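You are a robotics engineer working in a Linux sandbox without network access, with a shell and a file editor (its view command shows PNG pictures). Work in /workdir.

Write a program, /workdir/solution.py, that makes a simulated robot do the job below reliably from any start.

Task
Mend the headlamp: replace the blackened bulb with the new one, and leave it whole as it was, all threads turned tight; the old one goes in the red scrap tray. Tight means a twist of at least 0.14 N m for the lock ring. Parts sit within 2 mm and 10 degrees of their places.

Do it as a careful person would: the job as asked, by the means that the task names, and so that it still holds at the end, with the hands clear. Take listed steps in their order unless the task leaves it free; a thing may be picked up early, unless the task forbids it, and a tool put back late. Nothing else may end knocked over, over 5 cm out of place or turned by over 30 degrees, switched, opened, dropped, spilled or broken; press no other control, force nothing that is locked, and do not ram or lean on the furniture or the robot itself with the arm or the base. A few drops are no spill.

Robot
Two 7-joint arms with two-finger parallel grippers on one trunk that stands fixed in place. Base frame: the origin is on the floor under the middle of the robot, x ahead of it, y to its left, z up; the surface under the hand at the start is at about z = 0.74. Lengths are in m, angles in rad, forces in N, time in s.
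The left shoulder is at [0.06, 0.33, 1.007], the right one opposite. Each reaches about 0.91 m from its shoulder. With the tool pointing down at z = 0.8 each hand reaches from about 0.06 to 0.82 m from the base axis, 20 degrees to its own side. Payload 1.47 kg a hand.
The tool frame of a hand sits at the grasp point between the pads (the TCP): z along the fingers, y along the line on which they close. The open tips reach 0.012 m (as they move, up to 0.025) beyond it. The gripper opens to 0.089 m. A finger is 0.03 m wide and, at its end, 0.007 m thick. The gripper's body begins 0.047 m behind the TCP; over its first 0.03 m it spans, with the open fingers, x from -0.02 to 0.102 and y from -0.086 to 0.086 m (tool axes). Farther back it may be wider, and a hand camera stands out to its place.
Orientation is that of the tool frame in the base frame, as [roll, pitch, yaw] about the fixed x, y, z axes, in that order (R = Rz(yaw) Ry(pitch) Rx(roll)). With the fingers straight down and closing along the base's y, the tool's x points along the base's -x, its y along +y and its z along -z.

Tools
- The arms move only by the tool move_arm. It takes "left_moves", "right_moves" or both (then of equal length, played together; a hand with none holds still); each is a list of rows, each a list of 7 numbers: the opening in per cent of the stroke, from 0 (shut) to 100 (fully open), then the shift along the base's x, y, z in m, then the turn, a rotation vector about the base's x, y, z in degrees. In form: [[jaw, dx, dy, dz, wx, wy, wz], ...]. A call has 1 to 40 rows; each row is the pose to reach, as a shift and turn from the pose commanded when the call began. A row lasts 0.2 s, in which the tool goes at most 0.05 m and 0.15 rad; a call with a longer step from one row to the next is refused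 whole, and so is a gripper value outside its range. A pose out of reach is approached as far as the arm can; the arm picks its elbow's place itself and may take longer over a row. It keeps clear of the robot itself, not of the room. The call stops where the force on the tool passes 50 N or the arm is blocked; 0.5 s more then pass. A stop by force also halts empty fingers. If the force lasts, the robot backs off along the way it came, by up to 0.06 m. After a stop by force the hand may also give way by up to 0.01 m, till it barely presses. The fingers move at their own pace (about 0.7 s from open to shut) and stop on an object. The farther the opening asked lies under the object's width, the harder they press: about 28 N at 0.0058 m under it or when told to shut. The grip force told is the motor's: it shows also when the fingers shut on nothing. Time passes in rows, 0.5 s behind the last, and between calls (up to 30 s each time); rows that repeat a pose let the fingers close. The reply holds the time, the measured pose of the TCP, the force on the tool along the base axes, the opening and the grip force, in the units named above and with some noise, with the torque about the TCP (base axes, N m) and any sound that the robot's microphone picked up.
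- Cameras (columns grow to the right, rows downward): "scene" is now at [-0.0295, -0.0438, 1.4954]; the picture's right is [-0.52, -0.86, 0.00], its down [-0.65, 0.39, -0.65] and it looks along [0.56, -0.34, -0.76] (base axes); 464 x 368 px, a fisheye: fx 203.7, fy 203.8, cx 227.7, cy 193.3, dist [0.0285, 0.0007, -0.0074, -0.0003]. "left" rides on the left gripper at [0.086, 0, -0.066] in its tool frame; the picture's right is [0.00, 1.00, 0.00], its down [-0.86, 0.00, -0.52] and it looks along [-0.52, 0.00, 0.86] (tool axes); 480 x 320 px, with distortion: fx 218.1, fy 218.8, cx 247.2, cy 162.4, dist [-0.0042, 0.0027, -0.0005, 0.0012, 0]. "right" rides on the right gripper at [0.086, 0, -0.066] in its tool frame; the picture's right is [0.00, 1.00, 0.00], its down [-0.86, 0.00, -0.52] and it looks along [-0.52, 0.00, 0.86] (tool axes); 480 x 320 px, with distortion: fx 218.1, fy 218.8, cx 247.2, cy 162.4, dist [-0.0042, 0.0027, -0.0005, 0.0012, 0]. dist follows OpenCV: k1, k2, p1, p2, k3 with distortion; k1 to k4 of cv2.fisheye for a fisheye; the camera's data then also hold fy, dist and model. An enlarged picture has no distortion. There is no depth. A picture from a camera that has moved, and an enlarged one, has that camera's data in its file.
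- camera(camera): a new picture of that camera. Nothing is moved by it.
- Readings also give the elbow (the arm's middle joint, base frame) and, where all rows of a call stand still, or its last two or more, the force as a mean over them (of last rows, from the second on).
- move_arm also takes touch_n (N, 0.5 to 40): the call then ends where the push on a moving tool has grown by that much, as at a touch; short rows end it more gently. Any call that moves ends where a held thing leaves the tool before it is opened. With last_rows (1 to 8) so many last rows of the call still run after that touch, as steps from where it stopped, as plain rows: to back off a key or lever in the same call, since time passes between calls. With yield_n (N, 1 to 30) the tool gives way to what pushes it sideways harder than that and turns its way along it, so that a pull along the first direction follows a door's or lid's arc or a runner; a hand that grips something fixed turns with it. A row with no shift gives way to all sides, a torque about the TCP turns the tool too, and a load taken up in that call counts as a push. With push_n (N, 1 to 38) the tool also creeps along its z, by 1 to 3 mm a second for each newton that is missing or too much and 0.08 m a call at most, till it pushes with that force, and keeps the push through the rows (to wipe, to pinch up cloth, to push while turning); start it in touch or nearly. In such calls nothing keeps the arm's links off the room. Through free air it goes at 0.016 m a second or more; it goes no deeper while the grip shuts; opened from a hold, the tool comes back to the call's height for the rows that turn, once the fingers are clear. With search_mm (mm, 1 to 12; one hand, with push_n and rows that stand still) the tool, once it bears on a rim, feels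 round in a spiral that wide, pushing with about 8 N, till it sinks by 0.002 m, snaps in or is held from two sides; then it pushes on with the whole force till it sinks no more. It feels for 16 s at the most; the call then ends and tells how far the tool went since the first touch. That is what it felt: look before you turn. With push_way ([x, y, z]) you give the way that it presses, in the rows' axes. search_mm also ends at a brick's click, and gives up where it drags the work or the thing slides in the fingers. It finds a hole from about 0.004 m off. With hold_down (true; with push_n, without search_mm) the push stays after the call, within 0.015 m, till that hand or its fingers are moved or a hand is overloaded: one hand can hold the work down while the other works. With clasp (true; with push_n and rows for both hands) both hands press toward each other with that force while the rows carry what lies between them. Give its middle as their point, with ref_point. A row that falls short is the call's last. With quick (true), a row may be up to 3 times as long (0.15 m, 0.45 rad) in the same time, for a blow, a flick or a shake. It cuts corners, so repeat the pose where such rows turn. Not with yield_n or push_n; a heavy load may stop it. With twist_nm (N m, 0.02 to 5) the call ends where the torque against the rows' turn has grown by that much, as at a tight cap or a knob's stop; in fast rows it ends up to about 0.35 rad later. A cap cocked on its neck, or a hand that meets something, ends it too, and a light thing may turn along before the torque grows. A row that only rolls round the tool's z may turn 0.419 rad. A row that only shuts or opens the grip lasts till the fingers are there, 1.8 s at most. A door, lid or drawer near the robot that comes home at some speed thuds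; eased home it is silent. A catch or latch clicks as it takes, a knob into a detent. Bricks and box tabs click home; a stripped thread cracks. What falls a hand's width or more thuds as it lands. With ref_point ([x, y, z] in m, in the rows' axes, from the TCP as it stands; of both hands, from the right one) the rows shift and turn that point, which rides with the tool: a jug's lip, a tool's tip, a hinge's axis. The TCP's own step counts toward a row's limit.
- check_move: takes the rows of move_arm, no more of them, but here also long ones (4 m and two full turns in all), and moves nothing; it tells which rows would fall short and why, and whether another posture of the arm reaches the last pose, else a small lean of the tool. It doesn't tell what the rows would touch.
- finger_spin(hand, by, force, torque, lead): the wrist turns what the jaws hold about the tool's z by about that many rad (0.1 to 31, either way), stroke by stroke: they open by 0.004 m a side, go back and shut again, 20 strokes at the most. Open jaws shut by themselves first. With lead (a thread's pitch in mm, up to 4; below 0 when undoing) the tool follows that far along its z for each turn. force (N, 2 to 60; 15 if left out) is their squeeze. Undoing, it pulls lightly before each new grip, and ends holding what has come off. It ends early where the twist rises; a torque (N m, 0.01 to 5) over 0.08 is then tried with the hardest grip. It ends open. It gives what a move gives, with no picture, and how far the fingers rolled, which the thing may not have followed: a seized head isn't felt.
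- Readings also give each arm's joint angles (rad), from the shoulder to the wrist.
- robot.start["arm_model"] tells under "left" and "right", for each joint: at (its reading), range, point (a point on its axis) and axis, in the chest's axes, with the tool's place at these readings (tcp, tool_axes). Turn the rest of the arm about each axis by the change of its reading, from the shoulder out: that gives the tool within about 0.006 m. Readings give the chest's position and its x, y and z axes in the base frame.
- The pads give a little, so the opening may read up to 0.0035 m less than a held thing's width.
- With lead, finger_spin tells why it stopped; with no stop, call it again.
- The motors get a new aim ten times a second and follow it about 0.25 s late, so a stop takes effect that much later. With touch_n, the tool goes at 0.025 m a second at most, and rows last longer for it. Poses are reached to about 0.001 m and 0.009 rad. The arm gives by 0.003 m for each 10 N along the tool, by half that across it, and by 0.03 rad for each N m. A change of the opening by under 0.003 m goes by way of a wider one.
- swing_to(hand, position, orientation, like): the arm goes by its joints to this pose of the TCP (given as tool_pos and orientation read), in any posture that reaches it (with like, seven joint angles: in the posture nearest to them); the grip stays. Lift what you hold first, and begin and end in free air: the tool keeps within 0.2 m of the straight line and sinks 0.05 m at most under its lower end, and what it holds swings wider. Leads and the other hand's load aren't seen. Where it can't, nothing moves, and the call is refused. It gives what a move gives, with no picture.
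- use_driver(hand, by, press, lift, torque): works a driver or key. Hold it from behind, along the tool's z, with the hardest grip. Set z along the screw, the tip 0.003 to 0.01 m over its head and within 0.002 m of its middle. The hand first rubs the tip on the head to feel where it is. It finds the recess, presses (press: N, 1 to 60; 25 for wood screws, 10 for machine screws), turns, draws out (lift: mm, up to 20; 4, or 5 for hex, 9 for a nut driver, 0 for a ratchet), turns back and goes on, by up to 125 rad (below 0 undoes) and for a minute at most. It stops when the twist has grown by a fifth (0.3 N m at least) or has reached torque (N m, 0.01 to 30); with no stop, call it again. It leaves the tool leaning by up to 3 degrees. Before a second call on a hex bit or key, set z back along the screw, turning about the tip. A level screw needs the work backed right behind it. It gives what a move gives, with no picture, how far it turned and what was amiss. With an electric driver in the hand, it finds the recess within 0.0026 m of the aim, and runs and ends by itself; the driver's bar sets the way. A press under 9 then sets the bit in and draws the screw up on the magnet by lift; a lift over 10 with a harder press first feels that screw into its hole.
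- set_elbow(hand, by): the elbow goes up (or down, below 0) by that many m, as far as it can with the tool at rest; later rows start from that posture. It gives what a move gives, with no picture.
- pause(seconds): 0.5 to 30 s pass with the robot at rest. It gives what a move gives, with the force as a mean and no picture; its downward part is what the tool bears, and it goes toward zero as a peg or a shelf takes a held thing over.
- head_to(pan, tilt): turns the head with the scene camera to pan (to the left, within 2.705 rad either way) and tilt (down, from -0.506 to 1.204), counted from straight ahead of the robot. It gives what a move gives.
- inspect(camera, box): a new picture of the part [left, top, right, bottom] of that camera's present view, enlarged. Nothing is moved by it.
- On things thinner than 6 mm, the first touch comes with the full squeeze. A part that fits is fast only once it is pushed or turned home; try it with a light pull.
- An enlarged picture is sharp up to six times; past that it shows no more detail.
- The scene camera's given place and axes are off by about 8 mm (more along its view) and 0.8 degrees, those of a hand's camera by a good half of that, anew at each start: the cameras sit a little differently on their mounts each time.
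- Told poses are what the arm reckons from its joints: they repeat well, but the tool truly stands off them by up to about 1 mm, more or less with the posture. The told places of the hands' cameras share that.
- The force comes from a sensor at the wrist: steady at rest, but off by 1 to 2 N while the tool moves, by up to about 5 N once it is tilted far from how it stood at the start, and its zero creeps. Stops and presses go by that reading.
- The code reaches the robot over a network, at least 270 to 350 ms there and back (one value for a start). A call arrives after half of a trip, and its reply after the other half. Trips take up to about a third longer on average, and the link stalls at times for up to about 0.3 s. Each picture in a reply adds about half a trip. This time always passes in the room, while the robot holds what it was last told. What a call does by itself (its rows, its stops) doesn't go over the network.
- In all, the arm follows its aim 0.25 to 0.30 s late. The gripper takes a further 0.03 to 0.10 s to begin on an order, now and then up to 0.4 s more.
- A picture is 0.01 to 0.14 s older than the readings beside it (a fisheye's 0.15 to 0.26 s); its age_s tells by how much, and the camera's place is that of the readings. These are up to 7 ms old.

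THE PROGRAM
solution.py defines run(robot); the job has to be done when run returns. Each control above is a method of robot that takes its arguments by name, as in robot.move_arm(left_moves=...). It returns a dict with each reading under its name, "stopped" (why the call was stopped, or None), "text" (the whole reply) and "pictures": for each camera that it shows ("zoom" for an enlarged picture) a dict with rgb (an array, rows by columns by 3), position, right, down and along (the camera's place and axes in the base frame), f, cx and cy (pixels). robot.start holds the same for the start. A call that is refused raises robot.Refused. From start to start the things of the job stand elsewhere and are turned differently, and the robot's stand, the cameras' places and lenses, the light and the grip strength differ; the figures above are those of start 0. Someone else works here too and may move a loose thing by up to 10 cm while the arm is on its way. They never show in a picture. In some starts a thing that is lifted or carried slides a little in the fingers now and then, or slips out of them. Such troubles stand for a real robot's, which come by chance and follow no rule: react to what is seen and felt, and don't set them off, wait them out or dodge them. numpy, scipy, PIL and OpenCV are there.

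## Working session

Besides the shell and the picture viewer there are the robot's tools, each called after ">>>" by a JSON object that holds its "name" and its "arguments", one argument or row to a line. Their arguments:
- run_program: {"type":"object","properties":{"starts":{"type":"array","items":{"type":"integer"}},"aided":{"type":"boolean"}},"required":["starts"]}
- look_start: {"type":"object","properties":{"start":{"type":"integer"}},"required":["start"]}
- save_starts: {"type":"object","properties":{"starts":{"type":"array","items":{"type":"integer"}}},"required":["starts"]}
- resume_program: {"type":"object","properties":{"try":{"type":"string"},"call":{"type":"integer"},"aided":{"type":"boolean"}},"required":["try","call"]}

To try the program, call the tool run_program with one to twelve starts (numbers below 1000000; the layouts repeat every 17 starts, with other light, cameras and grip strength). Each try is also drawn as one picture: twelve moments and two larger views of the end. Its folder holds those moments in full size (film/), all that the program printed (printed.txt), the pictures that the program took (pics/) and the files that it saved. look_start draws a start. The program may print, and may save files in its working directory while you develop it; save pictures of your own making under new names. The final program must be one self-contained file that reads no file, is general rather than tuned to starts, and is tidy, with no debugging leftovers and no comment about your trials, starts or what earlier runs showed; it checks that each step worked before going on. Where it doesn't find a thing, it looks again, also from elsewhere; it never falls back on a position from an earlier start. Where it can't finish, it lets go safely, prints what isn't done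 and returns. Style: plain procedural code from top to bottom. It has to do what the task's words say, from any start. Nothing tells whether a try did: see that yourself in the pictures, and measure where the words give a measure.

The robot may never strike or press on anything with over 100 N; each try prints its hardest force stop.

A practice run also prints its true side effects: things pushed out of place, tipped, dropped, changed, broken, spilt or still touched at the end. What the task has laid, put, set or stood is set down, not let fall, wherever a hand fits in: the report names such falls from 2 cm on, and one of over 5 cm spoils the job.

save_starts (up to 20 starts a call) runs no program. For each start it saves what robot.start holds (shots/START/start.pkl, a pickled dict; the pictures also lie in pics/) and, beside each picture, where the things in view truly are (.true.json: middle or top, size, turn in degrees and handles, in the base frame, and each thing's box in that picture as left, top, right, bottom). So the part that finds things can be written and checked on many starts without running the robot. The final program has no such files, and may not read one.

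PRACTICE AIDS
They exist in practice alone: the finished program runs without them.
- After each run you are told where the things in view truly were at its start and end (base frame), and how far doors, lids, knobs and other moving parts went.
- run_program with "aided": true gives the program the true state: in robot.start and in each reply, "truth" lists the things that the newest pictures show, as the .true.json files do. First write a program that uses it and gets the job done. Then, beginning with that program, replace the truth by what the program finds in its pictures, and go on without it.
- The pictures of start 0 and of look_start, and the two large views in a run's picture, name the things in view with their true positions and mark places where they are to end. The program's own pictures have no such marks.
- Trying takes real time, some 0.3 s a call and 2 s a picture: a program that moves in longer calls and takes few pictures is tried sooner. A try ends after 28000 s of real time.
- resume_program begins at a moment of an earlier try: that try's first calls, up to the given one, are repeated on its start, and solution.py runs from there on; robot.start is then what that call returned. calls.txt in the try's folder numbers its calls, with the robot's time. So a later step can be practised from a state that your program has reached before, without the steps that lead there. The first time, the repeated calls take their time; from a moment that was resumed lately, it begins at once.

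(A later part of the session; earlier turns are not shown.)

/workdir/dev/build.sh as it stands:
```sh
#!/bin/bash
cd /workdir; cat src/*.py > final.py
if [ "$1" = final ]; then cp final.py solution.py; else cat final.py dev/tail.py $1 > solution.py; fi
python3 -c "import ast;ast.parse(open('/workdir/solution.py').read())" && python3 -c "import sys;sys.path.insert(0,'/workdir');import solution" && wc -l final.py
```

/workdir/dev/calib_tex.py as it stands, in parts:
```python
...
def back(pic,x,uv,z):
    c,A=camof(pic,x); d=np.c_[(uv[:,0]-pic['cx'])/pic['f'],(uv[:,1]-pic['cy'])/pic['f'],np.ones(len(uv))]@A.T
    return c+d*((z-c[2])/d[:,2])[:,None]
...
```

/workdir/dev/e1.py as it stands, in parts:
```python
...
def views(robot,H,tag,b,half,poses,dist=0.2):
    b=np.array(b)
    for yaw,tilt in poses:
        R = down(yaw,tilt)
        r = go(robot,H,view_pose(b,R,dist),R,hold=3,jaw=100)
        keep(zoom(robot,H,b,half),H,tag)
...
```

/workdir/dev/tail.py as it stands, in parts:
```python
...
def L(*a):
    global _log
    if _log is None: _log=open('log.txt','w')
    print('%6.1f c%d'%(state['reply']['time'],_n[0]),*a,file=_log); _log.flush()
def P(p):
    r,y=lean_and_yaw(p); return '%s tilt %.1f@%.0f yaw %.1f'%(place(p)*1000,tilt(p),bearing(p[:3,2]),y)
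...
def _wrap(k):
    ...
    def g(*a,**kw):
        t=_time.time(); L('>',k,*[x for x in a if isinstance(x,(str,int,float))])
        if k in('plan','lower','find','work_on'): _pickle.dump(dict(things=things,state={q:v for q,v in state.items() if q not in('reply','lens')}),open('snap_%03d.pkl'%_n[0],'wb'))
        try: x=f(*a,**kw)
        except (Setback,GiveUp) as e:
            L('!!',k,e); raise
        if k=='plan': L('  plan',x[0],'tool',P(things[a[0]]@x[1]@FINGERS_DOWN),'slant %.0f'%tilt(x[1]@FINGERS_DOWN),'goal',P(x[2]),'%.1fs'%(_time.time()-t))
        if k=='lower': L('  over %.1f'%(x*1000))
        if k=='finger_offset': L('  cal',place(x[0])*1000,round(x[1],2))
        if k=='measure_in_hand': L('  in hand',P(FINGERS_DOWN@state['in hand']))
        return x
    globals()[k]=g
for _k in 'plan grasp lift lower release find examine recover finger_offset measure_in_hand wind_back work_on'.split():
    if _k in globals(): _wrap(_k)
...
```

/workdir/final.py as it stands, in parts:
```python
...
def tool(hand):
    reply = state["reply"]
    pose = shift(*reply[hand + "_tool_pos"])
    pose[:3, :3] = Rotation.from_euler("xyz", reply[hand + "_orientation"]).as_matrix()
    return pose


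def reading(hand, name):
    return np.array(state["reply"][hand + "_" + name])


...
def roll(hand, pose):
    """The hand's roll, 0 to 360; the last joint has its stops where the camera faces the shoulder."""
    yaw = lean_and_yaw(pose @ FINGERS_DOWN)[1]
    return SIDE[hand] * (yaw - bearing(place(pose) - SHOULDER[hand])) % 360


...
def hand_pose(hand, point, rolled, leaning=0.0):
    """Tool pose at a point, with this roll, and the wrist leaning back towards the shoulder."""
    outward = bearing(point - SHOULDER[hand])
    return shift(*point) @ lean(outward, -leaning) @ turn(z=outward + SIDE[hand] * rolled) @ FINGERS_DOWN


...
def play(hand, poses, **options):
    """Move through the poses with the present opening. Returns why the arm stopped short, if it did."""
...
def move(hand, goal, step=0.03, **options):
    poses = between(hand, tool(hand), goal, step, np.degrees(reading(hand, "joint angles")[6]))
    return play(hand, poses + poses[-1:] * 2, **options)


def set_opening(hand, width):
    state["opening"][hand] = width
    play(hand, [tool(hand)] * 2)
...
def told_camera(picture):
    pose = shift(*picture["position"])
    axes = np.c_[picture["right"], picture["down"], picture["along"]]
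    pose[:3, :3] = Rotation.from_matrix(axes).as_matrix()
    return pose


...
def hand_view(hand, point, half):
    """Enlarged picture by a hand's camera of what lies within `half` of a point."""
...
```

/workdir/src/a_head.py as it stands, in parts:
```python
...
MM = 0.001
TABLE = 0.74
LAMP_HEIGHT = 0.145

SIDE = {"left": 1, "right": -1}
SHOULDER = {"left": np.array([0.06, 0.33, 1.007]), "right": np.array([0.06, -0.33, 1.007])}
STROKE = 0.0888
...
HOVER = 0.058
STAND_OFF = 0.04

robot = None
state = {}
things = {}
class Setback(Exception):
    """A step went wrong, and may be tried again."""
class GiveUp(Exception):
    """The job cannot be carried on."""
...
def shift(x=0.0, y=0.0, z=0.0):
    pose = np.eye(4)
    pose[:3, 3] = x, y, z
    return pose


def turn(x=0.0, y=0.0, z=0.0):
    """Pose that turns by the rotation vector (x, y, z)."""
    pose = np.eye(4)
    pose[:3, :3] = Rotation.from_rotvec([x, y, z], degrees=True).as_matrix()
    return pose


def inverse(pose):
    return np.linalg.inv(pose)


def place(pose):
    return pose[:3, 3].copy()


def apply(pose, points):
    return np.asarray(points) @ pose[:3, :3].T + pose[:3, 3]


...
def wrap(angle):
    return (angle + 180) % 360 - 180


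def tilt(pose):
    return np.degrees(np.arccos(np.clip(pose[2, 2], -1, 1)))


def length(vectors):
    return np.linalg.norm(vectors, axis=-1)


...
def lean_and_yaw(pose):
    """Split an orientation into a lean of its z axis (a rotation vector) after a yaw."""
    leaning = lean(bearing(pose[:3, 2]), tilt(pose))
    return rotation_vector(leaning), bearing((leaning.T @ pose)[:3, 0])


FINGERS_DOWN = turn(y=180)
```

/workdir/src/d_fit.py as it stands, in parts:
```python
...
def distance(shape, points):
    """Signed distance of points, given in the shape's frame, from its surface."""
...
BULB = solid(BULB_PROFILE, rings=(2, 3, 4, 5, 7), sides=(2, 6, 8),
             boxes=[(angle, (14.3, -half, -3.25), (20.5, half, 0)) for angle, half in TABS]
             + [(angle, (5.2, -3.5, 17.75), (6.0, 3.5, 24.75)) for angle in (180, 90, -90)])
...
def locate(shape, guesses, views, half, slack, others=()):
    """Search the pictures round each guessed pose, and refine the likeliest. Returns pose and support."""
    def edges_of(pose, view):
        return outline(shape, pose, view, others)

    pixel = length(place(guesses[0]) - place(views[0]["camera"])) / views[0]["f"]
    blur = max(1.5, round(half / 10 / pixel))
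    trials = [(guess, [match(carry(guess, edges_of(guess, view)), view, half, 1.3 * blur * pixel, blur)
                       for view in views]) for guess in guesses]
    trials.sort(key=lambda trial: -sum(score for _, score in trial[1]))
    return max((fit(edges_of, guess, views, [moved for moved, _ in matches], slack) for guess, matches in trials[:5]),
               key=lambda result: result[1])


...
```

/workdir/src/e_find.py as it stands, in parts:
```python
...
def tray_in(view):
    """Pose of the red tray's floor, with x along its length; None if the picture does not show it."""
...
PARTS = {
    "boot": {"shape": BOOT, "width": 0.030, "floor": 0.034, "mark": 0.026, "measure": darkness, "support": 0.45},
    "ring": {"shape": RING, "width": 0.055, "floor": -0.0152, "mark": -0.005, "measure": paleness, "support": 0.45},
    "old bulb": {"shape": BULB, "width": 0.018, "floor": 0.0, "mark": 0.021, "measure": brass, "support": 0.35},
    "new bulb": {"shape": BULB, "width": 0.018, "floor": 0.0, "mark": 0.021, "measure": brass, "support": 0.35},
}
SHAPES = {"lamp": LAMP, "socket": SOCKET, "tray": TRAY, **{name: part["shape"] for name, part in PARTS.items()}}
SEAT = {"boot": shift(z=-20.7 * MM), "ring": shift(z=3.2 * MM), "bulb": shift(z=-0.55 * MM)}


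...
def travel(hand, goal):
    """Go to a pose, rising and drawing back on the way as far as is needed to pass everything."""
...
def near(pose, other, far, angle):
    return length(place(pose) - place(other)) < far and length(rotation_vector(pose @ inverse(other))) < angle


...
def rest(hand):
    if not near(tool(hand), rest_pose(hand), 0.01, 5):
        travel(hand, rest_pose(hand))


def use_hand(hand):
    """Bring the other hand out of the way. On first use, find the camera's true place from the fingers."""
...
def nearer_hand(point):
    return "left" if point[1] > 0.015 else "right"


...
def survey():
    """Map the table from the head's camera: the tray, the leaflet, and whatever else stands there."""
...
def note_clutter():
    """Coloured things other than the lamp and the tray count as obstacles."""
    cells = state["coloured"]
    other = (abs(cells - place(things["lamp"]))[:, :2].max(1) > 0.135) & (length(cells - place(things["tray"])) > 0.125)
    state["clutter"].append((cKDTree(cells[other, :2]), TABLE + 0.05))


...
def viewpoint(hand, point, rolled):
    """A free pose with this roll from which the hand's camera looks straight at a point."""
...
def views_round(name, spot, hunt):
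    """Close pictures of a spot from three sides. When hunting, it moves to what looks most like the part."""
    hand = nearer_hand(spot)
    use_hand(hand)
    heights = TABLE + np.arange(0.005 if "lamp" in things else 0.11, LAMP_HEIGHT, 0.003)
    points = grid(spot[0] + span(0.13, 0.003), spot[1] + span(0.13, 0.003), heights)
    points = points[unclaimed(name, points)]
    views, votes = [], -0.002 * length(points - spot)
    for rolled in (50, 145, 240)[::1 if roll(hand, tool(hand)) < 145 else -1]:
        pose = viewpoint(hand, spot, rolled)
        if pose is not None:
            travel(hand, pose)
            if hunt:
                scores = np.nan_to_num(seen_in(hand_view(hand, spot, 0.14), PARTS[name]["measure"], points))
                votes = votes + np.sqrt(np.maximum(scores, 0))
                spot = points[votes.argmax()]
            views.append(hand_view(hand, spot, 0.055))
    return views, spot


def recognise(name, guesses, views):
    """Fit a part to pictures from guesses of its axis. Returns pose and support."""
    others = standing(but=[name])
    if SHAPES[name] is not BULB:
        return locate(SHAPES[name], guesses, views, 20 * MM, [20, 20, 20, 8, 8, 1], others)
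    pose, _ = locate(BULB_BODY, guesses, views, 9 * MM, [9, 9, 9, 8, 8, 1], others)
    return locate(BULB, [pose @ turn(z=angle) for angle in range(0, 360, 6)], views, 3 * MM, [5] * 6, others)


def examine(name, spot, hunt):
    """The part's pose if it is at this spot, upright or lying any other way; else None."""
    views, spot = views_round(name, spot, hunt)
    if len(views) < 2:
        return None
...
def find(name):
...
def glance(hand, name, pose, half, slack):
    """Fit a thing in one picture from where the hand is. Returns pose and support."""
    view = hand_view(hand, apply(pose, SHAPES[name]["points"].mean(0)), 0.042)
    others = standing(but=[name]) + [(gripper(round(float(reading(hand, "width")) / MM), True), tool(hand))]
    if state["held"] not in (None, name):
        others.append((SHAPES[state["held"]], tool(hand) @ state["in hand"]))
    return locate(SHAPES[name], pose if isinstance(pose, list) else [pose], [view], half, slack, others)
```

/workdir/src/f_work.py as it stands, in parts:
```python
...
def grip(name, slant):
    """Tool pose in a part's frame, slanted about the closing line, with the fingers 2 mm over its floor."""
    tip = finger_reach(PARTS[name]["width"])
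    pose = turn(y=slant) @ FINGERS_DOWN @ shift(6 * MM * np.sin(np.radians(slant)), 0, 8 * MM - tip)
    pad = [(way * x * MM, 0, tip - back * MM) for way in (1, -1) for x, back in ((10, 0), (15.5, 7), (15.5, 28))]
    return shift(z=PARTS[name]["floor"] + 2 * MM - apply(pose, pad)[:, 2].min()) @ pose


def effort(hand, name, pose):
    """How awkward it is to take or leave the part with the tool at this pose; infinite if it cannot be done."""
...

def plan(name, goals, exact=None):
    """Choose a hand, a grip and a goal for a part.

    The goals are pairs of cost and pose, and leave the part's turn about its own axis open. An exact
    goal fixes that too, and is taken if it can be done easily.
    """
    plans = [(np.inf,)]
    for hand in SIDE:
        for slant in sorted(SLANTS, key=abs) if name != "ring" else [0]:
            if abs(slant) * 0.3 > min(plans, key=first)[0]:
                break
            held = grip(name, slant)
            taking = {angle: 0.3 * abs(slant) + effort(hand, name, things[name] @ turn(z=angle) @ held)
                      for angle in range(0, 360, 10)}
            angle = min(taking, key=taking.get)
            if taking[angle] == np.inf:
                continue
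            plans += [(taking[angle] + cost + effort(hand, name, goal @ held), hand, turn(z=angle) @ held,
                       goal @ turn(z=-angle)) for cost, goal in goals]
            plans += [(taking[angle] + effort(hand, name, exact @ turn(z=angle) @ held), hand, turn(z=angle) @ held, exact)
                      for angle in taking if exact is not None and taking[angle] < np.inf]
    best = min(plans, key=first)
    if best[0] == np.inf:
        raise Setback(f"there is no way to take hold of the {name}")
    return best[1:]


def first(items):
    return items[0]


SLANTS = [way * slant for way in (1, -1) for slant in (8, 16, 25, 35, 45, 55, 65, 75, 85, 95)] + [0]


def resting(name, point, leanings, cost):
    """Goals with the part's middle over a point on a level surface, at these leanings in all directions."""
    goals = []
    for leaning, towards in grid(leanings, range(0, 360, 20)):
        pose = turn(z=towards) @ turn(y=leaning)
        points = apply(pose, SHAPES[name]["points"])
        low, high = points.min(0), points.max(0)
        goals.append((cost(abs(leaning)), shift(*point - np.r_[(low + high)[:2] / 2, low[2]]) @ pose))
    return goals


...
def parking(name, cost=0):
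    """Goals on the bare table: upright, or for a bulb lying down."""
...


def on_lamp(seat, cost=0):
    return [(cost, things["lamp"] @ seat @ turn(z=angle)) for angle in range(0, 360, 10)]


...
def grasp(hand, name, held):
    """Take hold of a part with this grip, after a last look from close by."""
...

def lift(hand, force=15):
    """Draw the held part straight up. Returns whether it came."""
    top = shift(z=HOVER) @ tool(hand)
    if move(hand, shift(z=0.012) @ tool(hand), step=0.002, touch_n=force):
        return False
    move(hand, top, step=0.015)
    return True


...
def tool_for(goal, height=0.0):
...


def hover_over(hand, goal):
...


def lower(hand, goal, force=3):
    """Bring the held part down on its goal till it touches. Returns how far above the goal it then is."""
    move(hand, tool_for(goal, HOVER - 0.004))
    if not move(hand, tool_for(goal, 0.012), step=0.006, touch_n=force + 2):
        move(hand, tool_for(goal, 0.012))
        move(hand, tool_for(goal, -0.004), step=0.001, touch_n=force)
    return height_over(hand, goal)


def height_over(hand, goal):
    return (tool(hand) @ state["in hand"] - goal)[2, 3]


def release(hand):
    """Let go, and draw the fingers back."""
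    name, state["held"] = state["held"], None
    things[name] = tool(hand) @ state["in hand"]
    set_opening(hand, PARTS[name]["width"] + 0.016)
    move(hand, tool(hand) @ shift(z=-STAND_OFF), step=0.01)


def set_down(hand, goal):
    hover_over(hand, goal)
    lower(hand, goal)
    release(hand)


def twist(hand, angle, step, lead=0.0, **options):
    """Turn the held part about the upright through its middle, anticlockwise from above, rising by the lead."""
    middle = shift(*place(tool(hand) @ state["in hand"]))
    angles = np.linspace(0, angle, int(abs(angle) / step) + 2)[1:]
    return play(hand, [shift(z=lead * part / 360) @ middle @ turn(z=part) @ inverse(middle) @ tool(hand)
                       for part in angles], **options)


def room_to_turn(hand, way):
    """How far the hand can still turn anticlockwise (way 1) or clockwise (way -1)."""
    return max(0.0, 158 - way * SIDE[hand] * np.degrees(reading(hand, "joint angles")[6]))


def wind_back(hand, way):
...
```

```bash
cd /workdir && cp -r src /tmp/src_v1 && python3 - <<'EOF'
import re
p='src/f_work.py'; s=open(p).read()
head=s[:s.index('def lower(hand')]
head=head.replace('''def first(items):
    return items[0]


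SLANTS = [way * slant for way in (1, -1) for slant in (8, 16, 25, 35, 45, 55, 65, 75, 85, 95)] + [0]


''','')
old=head[head.index('def plan(name'):head.index('def resting(')]
new='''def plan(name, goals, exact=None):
    """Choose a hand, a grip and a goal for a part.

    The goals are pairs of cost and pose, and leave the part's turn about its own axis open. An exact
    goal fixes that too, and is taken if it can be done easily.
    """
    least, best = np.inf, None
    for slant in SLANTS if name != "ring" else [0]:
        for hand in SIDE:
            if 0.3 * abs(slant) > least:
                break
            held = grip(name, slant)
            taking = {angle: 0.3 * abs(slant) + effort(hand, name, things[name] @ turn(z=angle) @ held)
                      for angle in range(0, 360, 10)}
            easiest = min(taking, key=taking.get)
            choices = [(easiest, cost, goal @ turn(z=-easiest)) for cost, goal in goals]
            choices += [(angle, 0, exact) for angle in taking if exact is not None]
            for angle, cost, goal in choices:
                if cost + taking[angle] < least:
                    cost += taking[angle] + effort(hand, name, goal @ turn(z=angle) @ held)
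                    if cost < least:
                        least, best = cost, (hand, turn(z=angle) @ held, goal)
    if best is None:
        raise Setback(f"there is no way to take hold of the {name}")
    return best


'''
head=head.replace(old,new)
head=head.replace('''def lift(hand, force=15):
    """Draw the held part straight up. Returns whether it came."""
    top = shift(z=HOVER) @ tool(hand)
    if move(hand, shift(z=0.012) @ tool(hand), step=0.002, touch_n=force):
        return False
    move(hand, top, step=0.015)
    return True
''','''def lift(hand, force):
    """Draw the held part straight up, pulling no harder than this. Returns whether it came."""
    top = shift(z=HOVER) @ tool(hand)
    if move(hand, shift(z=0.012) @ tool(hand), step=0.002, touch_n=force):
        return False
    move(hand, top, step=0.015)
    return True


def pick_up(hand, name, held, force=15):
    grasp(hand, name, held)
    if not lift(hand, force):
        release(hand)
        raise Setback(f"the {name} is stuck")
''')
tail='''def lower(hand, goal, force=3):
    """Bring the held part down on its goal till it touches. Returns how far above the goal it then is."""
    move(hand, tool_for(goal, HOVER - 0.004))
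    if not move(hand, tool_for(goal, 0.015), step=0.006, touch_n=force + 2):
        move(hand, tool_for(goal, 0.015))
        move(hand, tool_for(goal, -0.005), step=0.001, touch_n=force)
    return height_over(hand, goal)


def height_over(hand, goal):
    return (tool(hand) @ state["in hand"] - goal)[2, 3]


def press(hand, force, **options):
    play(hand, [tool(hand)] * 5, push_n=force, push_way=[0, 0, -1], **options)


def release(hand):
    """Let go, and draw the fingers back."""
    name, state["held"] = state["held"], None
    things[name] = tool(hand) @ state["in hand"]
    set_opening(hand, PARTS[name]["width"] + 0.016)
    move(hand, tool(hand) @ shift(z=-STAND_OFF), step=0.01)


def set_down(hand, goal):
    hover_over(hand, goal)
    if lower(hand, goal) > 12 * MM:
        move(hand, tool_for(goal, HOVER), step=0.01)
        state["clutter"].append((cKDTree([goal[:2, 3]]), TABLE + 0.05))
        raise Setback(f"something is in the way of the {state['held']}")
    release(hand)


def recover(hand):
    """After a setback: put down what is still held, and bring the hand up into free air."""
    name = state["held"]
    if name and reading(hand, "width") < PARTS[name]["width"] - 6 * MM:
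        things[name], state["held"] = tool(hand) @ state["in hand"], None
    elif name == "ring" and on_neck(tool(hand) @ state["in hand"]):
        release(hand)
    elif name:
        set_down(hand, min(parking(name), key=lambda goal: effort(hand, name, tool_for(goal[1])))[1])
    set_opening(hand, max(state["opening"][hand], float(reading(hand, "width")) + 0.016))
    move(hand, tool(hand) @ shift(z=-0.03), step=0.01)
    state["upset"] = False


# ---------------------------------------------------------------- turning the ring

def on_neck(ring):
    error = inverse(things["lamp"] @ SEAT["ring"]) @ ring
    return length(error[:2, 3]) < 5 * MM and error[2, 3] < 14 * MM and tilt(error) < 15


def twist(hand, angle, step, lead=0.0, **options):
    """Turn the held part about the upright through its middle, anticlockwise from above, rising by the lead."""
    middle = shift(*place(tool(hand) @ state["in hand"]))
    angles = np.linspace(0, angle, int(abs(angle) / step) + 2)[1:]
    return play(hand, [shift(z=lead * part / 360) @ middle @ turn(z=part) @ inverse(middle) @ tool(hand)
                       for part in angles], **options)


def room_to_turn(hand, way):
    """How far the hand can still turn anticlockwise (way 1) or clockwise (way -1)."""
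    return max(0.0, 158 - way * SIDE[hand] * np.degrees(reading(hand, "joint angles")[6]))


def wind_back(hand, way):
    """Open, turn back as far as the wrist goes, and grip the ring squarely for a stroke this way."""
    things["ring"] = shift(*things["lamp"][:2, 3], (tool(hand) @ state["in hand"])[2, 3])
    state["held"] = None
    set_opening(hand, PARTS["ring"]["width"] + 0.012)
    twist(hand, -way * room_to_turn(hand, -way), 8)
    move(hand, things["ring"] @ turn(z=lean_and_yaw(tool(hand) @ FINGERS_DOWN)[1]) @ grip("ring", 0))
    set_opening(hand, 0.0)
    if abs(reading(hand, "width") - PARTS["ring"]["width"]) > 3.5 * MM:
        raise Setback("the fingers did not close on the ring")
    state["held"], state["in hand"] = "ring", inverse(tool(hand)) @ things["ring"]


def unscrew(hand):
    """Undo the held ring till a light pull lifts it off."""
    for _ in range(5):
        if room_to_turn(hand, 1) < 250:
            wind_back(hand, 1)
        twist(hand, room_to_turn(hand, 1), 8, PITCH)
        gripping = tool(hand)
        if lift(hand, 5):
            return
        move(hand, gripping)
    raise Setback("the ring does not come off")


def twist_felt(hand):
    state["reply"] = robot.pause(seconds=0.5)
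    return reading(hand, "wrist_torque")[2]


def tighten(hand, zero):
    """Turn the held ring clockwise till it bears, then on in small steps till it is tight."""
    seat = things["lamp"] @ SEAT["ring"]
    for _ in range(8):
        if room_to_turn(hand, -1) < 40:
            wind_back(hand, -1)
        if not twist(hand, -min(200, room_to_turn(hand, -1)), 5, push_n=4, twist_nm=0.08):
            continue
        if room_to_turn(hand, -1) < 25:
            wind_back(hand, -1)
        for step in range(10):
            twist(hand, -3, 1)
            felt = twist_felt(hand) - zero
            if felt >= TIGHT and height_over(hand, seat) > 2.5 * MM:
                unscrew(hand)
                raise Setback("the ring was cocked on its thread")
            if felt >= TIGHT:
                return felt
            if step > 1 and felt < 0.06:
                break
    raise Setback("the ring does not get tight")


# ---------------------------------------------------------------- the steps of the job

def off_lamp(name):
    return length((things[name] - things["lamp"])[:2, 3]) > 0.12


def seated(name):
    error = inverse(things["lamp"] @ SEAT[name]) @ things[name]
    return length(place(error)) < 1.9 * MM and tilt(error) < 5


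def place_lamp(name):
    """Take the lamp's pose from a part that sits in it."""
    part = things[name]
    things["lamp"] = things["socket"] = shift(*place(part)) @ turn(z=lean_and_yaw(part)[1]) @ inverse(SEAT[name])


def take_off_boot():
    hand, held, goal = plan("boot", parking("boot"))
    pick_up(hand, "boot", held, 30)
    set_down(hand, goal)


def take_off_ring():
    hand, held, goal = plan("ring", parking("ring"))
    if on_neck(things["ring"]):
        grasp(hand, "ring", held)
        unscrew(hand)
    else:
        pick_up(hand, "ring", held)
    set_down(hand, goal)


def in_tray():
    """Look at the tray from close by, and tell whether the old bulb lies in it."""
    look_at_tray()
    x, y, z = apply(inverse(things["tray"]) @ things["old bulb"], [0, 0, -0.01])
    return abs(x) < 0.06 and abs(y) < 0.045 and z < 0.035


def scrap_old_bulb():
    leanings = [way * leaning for way in (1, -1) for leaning in (78, 64, 50, 30)]
    goals = resting("old bulb", place(things["tray"]), leanings, lambda leaning: 78 - leaning)
    hand, held, goal = plan("old bulb", goals + parking("old bulb", 150))
    pick_up(hand, "old bulb", held)
    set_down(hand, goal)


def fit_new_bulb():
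    """Seat the bulb in its slots; where one grip cannot do that, bring it to where the next one can."""
    seat = things["lamp"] @ SEAT["new bulb"]
    hand, held, goal = plan("new bulb", on_lamp("new bulb", 40) + parking("new bulb", 150), seat)
    pick_up(hand, "new bulb", held)
    if length(place(goal) - place(seat)) > 0.01:
        return set_down(hand, goal)
    aligned = near(goal, seat, 0.01, 3)
    hover_over(hand, goal)
    socket, support = glance(hand, "socket", things["lamp"], 4 * MM, [3, 3, 0.3, 0.02, 0.02, 3])
    if support > 0.3:
        goal = socket @ inverse(things["lamp"]) @ goal
    if lower(hand, goal, 5) > 14 * MM:
        move(hand, tool_for(goal, HOVER), step=0.01)
        raise Setback("the new bulb has missed the socket")
    for angle in (0, 2.5, -5):
        if aligned and height_over(hand, goal) > 1.8 * MM:
            twist(hand, angle, 1)
            press(hand, 8, search_mm=2)
    release(hand)


def fit_ring():
    seat = things["lamp"] @ SEAT["ring"]
    hand, held, goal = plan("ring", on_lamp("ring"))
    if on_neck(things["ring"]):
        grasp(hand, "ring", held)
        zero = twist_felt(hand)
    else:
        pick_up(hand, "ring", held)
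        first_stroke = hand_pose(hand, place(seat), 180 + 140 * SIDE[hand])
        goal = seat @ turn(z=wrap(lean_and_yaw(first_stroke @ inverse(state["in hand"]))[1] - lean_and_yaw(seat)[1]))
        hover_over(hand, goal)
        zero = twist_felt(hand)
        if lower(hand, goal, 4) > 6 * MM:
            press(hand, 6, search_mm=3)
        if height_over(hand, goal) > 10 * MM:
            move(hand, tool_for(goal, HOVER), step=0.01)
            raise Setback("the ring has missed the neck")
    state["twist"] = tighten(hand, zero)
    release(hand)


def fit_boot():
    hand, held, goal = plan("boot", on_lamp("boot", 20) + parking("boot", 150), state["boot's place"])
    pick_up(hand, "boot", held, 30)
    if length((goal - things["lamp"])[:2, 3]) > 0.01:
        return set_down(hand, goal)
    hover_over(hand, goal)
    if lower(hand, goal, 4) > 4 * MM:
        press(hand, 10, search_mm=4)
    for force in (15, 25):
        if height_over(hand, goal) > 8 * MM:
            break
        press(hand, force)
        home = tool(hand)
        move(hand, shift(z=1.5 * MM) @ home, step=0.5 * MM)
        if move(hand, shift(z=6 * MM) @ home, step=0.5 * MM, touch_n=2) and near(tool(hand), home, 2 * MM, 5):
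            press(hand, 8)
            state["boot fast"] = True
            return release(hand)
    move(hand, tool_for(goal, HOVER), step=0.01)
    raise Setback("the boot does not stay on")


def work_on(name, step=None, done=lambda: True):
    """Repeat a step till a look at the part shows that it is done."""
    for _ in range(8):
        try:
            if state["upset"]:
                recover(state["hand"])
            if name not in state["seen"]:
                find(name)
            if done():
                return
            step()
        except (Setback, robot.Refused) as setback:
            print("Setback:", setback)
            state["upset"] = True
    raise GiveUp(f"too many setbacks with the {name}")


def mend_lamp(undone):
    """Do the job, striking each step off the list once it is seen to be done."""
    survey()
    work_on("boot")
    place_lamp("boot")
    note_clutter()
    state["boot's place"] = things["boot"] = things["lamp"] @ SEAT["boot"]
    work_on("new bulb")

    work_on("boot", take_off_boot, lambda: off_lamp("boot"))
    things["ring"] = things["lamp"] @ SEAT["ring"]
    state["seen"].add("ring")
    work_on("ring", take_off_ring, lambda: off_lamp("ring"))

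    things["old bulb"] = things["lamp"] @ SEAT["old bulb"]
    work_on("old bulb")
    if off_lamp("old bulb") or tilt(things["old bulb"]) > 10:
        raise GiveUp("the old bulb is not in its socket")
    place_lamp("old bulb")
    work_on("old bulb", scrap_old_bulb, in_tray)
    undone.pop(0)

    work_on("new bulb", fit_new_bulb, lambda: seated("new bulb"))
    undone.pop(0)
    work_on("ring", fit_ring, lambda: state["twist"] >= TIGHT and seated("ring"))
    undone.pop(0)
    work_on("boot", fit_boot, lambda: state["boot fast"] and seated("boot"))
    undone.pop(0)


def stand_clear():
    """Put down whatever is still held, and take both hands away from the work."""
    for _ in range(3):
        try:
            if state["held"] or state["upset"]:
                recover(state["hand"])
            for hand in SIDE:
                rest(hand)
            return
        except (Setback, robot.Refused) as setback:
            print("Setback:", setback)


def run(robot_to_use):
    global robot
    robot = robot_to_use
    things.clear()
    state.update({"reply": robot.start, "lens": dict(robot.start["pictures"]), "calibrated": set(),
                  "hand": "left", "opening": dict.fromkeys(SIDE, STROKE), "held": None, "upset": False,
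                  "seen": set(), "clutter": [], "unreached": [], "twist": 0.0, "boot fast": False})
    state["mount"] = {hand: inverse(tool(hand)) @ told_camera(state["lens"][hand]) for hand in SIDE}
    undone = ["old bulb into the tray", "new bulb into the socket", "lock ring on and tight", "boot on"]
    try:
        mend_lamp(undone)
        print(f"The lamp is mended; the lock ring was turned to {state['twist']:.2f} N m.")
    except (GiveUp, Setback, robot.Refused) as reason:
        print(f"Stopped, as {reason}. Not done: {', '.join(undone)}.")
    stand_clear()
'''
head=head.replace('''def on_lamp(seat, cost=0):
    return [(cost, things["lamp"] @ seat @ turn(z=angle)) for angle in range(0, 360, 10)]''','''def on_lamp(name, cost=0):
    return [(cost, things["lamp"] @ SEAT[name] @ turn(z=angle)) for angle in range(0, 360, 10)]''')
open(p,'w').write(head+tail)

p='src/a_head.py'; s=open(p).read()
s=s.replace('''LAMP_HEIGHT = 0.145
''','''LAMP_HEIGHT = 0.145
PITCH = 2.4 * MM
TIGHT = 0.215
''').replace('''STAND_OFF = 0.04
''','''STAND_OFF = 0.04
SLANTS = [0] + [way * slant for slant in (8, 16, 25, 35, 45, 55, 65, 75, 85, 95) for way in (1, -1)]
''')
open(p,'w').write(s)

p='src/e_find.py'; s=open(p).read()
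s=s.replace('''SEAT = {"boot": shift(z=-20.7 * MM), "ring": shift(z=3.2 * MM), "bulb": shift(z=-0.55 * MM)}''',
'''SEAT = {"boot": shift(z=-20.7 * MM), "ring": shift(z=3.2 * MM),
        "old bulb": shift(z=-0.55 * MM), "new bulb": shift(z=-0.55 * MM)}''')
s=s.replace('''        if pose is not None:
            things[name] = pose
            state["seen"].add(name)
            return
    raise GiveUp(f"the {name} cannot be found")
''','''        if pose is not None:
            if SHAPES[name] is not BULB and name in things:
                pose = pose @ turn(z=lean_and_yaw(things[name])[1] - lean_and_yaw(pose)[1])
            things[name] = pose
            state["seen"].add(name)
            return
    raise GiveUp(f"the {name} cannot be found")


def look_at_tray():
    """Measure the tray's pose with a hand's camera."""
    hand = nearer_hand(place(things["tray"]))
    use_hand(hand)
    for rolled in sorted((50, 145, 240), key=lambda rolled: abs(rolled - roll(hand, tool(hand)))):
        pose = viewpoint(hand, place(things["tray"]), rolled)
        if pose is not None:
            travel(hand, pose)
            tray = tray_in(hand_view(hand, place(things["tray"]), 0.2))
            if tray is not None:
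                things["tray"] = tray
                return
    raise Setback("the scrap tray is not where it was")
''')
open(p,'w').write(s)

p='src/d_fit.py'; s=open(p).read()
s=s.replace('''    pixel = length(place(guesses[0]) - place(views[0]["camera"])) / views[0]["f"]
''','''    others = [(other, pose) for other, pose in others
              if distance(other, apply(inverse(pose), place(guesses[0])[None]))[0] < 0.1 and length(place(pose) - place(guesses[0])) < 0.2]
    pixel = length(place(guesses[0]) - place(views[0]["camera"])) / views[0]["f"]
''') if False else s
open(p,'w').write(s)
EOF
grep -n "others" src/d_fit.py src/e_find.py
```

```text
src/d_fit.py:78:def outline(shape, pose, view, others=()):
src/d_fit.py:90:    for other, other_pose in others:
src/d_fit.py:206:def locate(shape, guesses, views, half, slack, others=()):
src/d_fit.py:209:        return outline(shape, pose, view, others)
src/e_find.py:243:    others = standing(but=[name])
src/e_find.py:245:        return locate(SHAPES[name], guesses, views, 20 * MM, [20, 20, 20, 8, 8, 1], others)
src/e_find.py:246:    pose, _ = locate(BULB_BODY, guesses, views, 9 * MM, [9, 9, 9, 8, 8, 1], others)
src/e_find.py:247:    return locate(BULB, [pose @ turn(z=angle) for angle in range(0, 360, 6)], views, 3 * MM, [5] * 6, others)
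src/e_find.py:306:    others = standing(but=[name]) + [(gripper(round(float(reading(hand, "width")) / MM), True), tool(hand))]
src/e_find.py:308:        others.append((SHAPES[state["held"]], tool(hand) @ state["in hand"]))
src/e_find.py:309:    return locate(SHAPES[name], pose if isinstance(pose, list) else [pose], [view], half, slack, others)
```

```bash
cd /workdir && python3 - <<'EOF'
p='src/f_work.py'; s=open(p).read()
s=s.replace('''    return length(place(error)) < 1.9 * MM and tilt(error) < 5
''','''    return length(error[:2, 3]) < 3 * MM and error[2, 3] < 1.9 * MM and tilt(error) < 5
''')
s=s.replace('''def fit_ring():
    seat = things["lamp"] @ SEAT["ring"]
''','''def fit_ring():
    if state["twist"]:
        state["twist"] = 0.0
        return take_off_ring()
    seat = things["lamp"] @ SEAT["ring"]
''')
open(p,'w').write(s)
p='dev/tail.py'; s=open(p).read()
s=s.replace("wind_back work_on'","wind_back work_on tighten unscrew press look_at_tray'")
s=s.replace("        if k=='lower':","        if k=='look_at_tray': L('  tray',P(things['tray']))\n        if k=='press': L('  text',state['reply']['text'].split('\\n')[0][:200] if kw else '')\n        if k=='lower':")
s=s.replace("if k in('plan','lower','find','work_on')","if k in('plan','lower','find','work_on','recover','tighten')")
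open(p,'w').write(s)
EOF
dev/build.sh
```

```text
1255 final.py
```

>>> {"name": "run_program", "arguments": {
  "starts": [14,3,0,9]
}}

```text
start 14: the program ran to its end; ended at 685 s after 266 calls; force stops 0; side effects: none; picture: runs/021_start14/film.png
truly, at the start (base frame, m): new bulb middle [0.509, 0.168, 0.775], turned 125.0 degrees; rubber boot middle [0.66, -0.05, 0.859], turned -90.0 degrees; scrap top [0.66, -0.32, 0.744], turned -90.0 degrees; yellow marked input gear middle [0.34, 0.09, 0.748], turned -102.0 degrees; red scrap tray middle [0.66, -0.32, 0.755], turned -90.0 degrees
truly, at the end (base frame, m): new bulb middle [0.657, -0.05, 0.842], turned -91.0 degrees; rubber boot middle [0.66, -0.05, 0.859], turned -90.0 degrees; blackened bulb middle [0.655, -0.31, 0.762], turned -153.0 degrees; scrap top [0.66, -0.32, 0.744], turned -90.0 degrees; red scrap tray middle [0.66, -0.32, 0.755], turned -90.0 degrees
The lamp is mended; the lock ring was turned to 0.24 N m.

start 3: the program ran to its end; ended at 645 s after 275 calls; force stops 0; side effects: none; picture: runs/021_start3/film.png
truly, at the start (base frame, m): new bulb middle [0.707, 0.18, 0.775], turned 56.0 degrees; rubber boot middle [0.66, 0.05, 0.859], turned -90.0 degrees; scrap top [0.66, -0.22, 0.744], turned -90.0 degrees; yellow marked input gear middle [0.34, 0.19, 0.748], turned -102.0 degrees; red scrap tray middle [0.66, -0.22, 0.755], turned -90.0 degrees; bulb block middle [0.7, 0.3, 0.765], turned -90.0 degrees
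truly, at the end (base frame, m): new bulb middle [0.657, 0.05, 0.842], turned -89.0 degrees; lock ring middle [0.617, 0.269, 0.747], turned -133.0 degrees; rubber boot middle [0.461, 0.06, 0.766], turned -100.0 degrees; scrap top [0.66, -0.22, 0.744], turned -90.0 degrees; yellow marked input gear middle [0.34, 0.19, 0.748], turned -102.0 degrees; bulb block middle [0.7, 0.3, 0.765], turned -90.0 degrees
Setback: the ring is no longer where it was
Setback: there is no way to take hold of the ring
Setback: there is no way to take hold of the ring
Setback: there is no way to take hold of the ring
Setback: there is no way to take hold of the ring
Setback: there is no way to take hold of the ring
Setback: there is no way to take hold of the ring
Setback: there is no way to take hold of the ring
Stopped, as too many setbacks with the ring. Not done: lock ring on and tight, boot on.

start 0: the program ran to its end; ended at 699 s after 207 calls; force stops 0; side effects: none; picture: runs/021_start0/film.png
truly, at the start (base frame, m): new bulb middle [0.558, -0.003, 0.764], turned 21.0 degrees; rubber boot middle [0.66, -0.05, 0.859], turned -90.0 degrees; scrap top [0.66, -0.32, 0.744], turned -90.0 degrees; yellow marked input gear middle [0.34, 0.09, 0.748], turned -102.0 degrees
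truly, at the end (base frame, m): new bulb middle [0.558, -0.003, 0.764], turned 21.0 degrees; rubber boot middle [0.66, -0.05, 0.859], turned -90.0 degrees; scrap top [0.66, -0.32, 0.744], turned -90.0 degrees; red scrap tray middle [0.66, -0.32, 0.755], turned -90.0 degrees
Stopped, as the new bulb cannot be found. Not done: old bulb into the tray, new bulb into the socket, lock ring on and tight, boot on.

start 9: the program ran to its end; ended at 984 s after 368 calls; force stops 0; side effects: none; picture: runs/021_start9/film.png
truly, at the start (base frame, m): new bulb middle [0.78, 0.283, 0.751], turned 76.0 degrees; rubber boot middle [0.66, 0.05, 0.859], turned -90.0 degrees; scrap top [0.66, -0.22, 0.744], turned -90.0 degrees; red scrap tray middle [0.66, -0.22, 0.755], turned -90.0 degrees; yellow marked input gear middle [0.34, 0.19, 0.748], turned -102.0 degrees
truly, at the end (base frame, m): new bulb middle [0.657, 0.05, 0.842], turned -91.0 degrees; rubber boot middle [0.66, 0.05, 0.859], turned -90.0 degrees; scrap top [0.66, -0.22, 0.744], turned -90.0 degrees; bulb block middle [0.674, 0.34, 0.765], turned -86.0 degrees; yellow marked input gear middle [0.34, 0.19, 0.748], turned -102.0 degrees
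Setback: the fingers met something on their way to the new bulb
Setback: the fingers met something on their way to the new bulb
The lamp is mended; the lock ring was turned to 0.47 N m.
```

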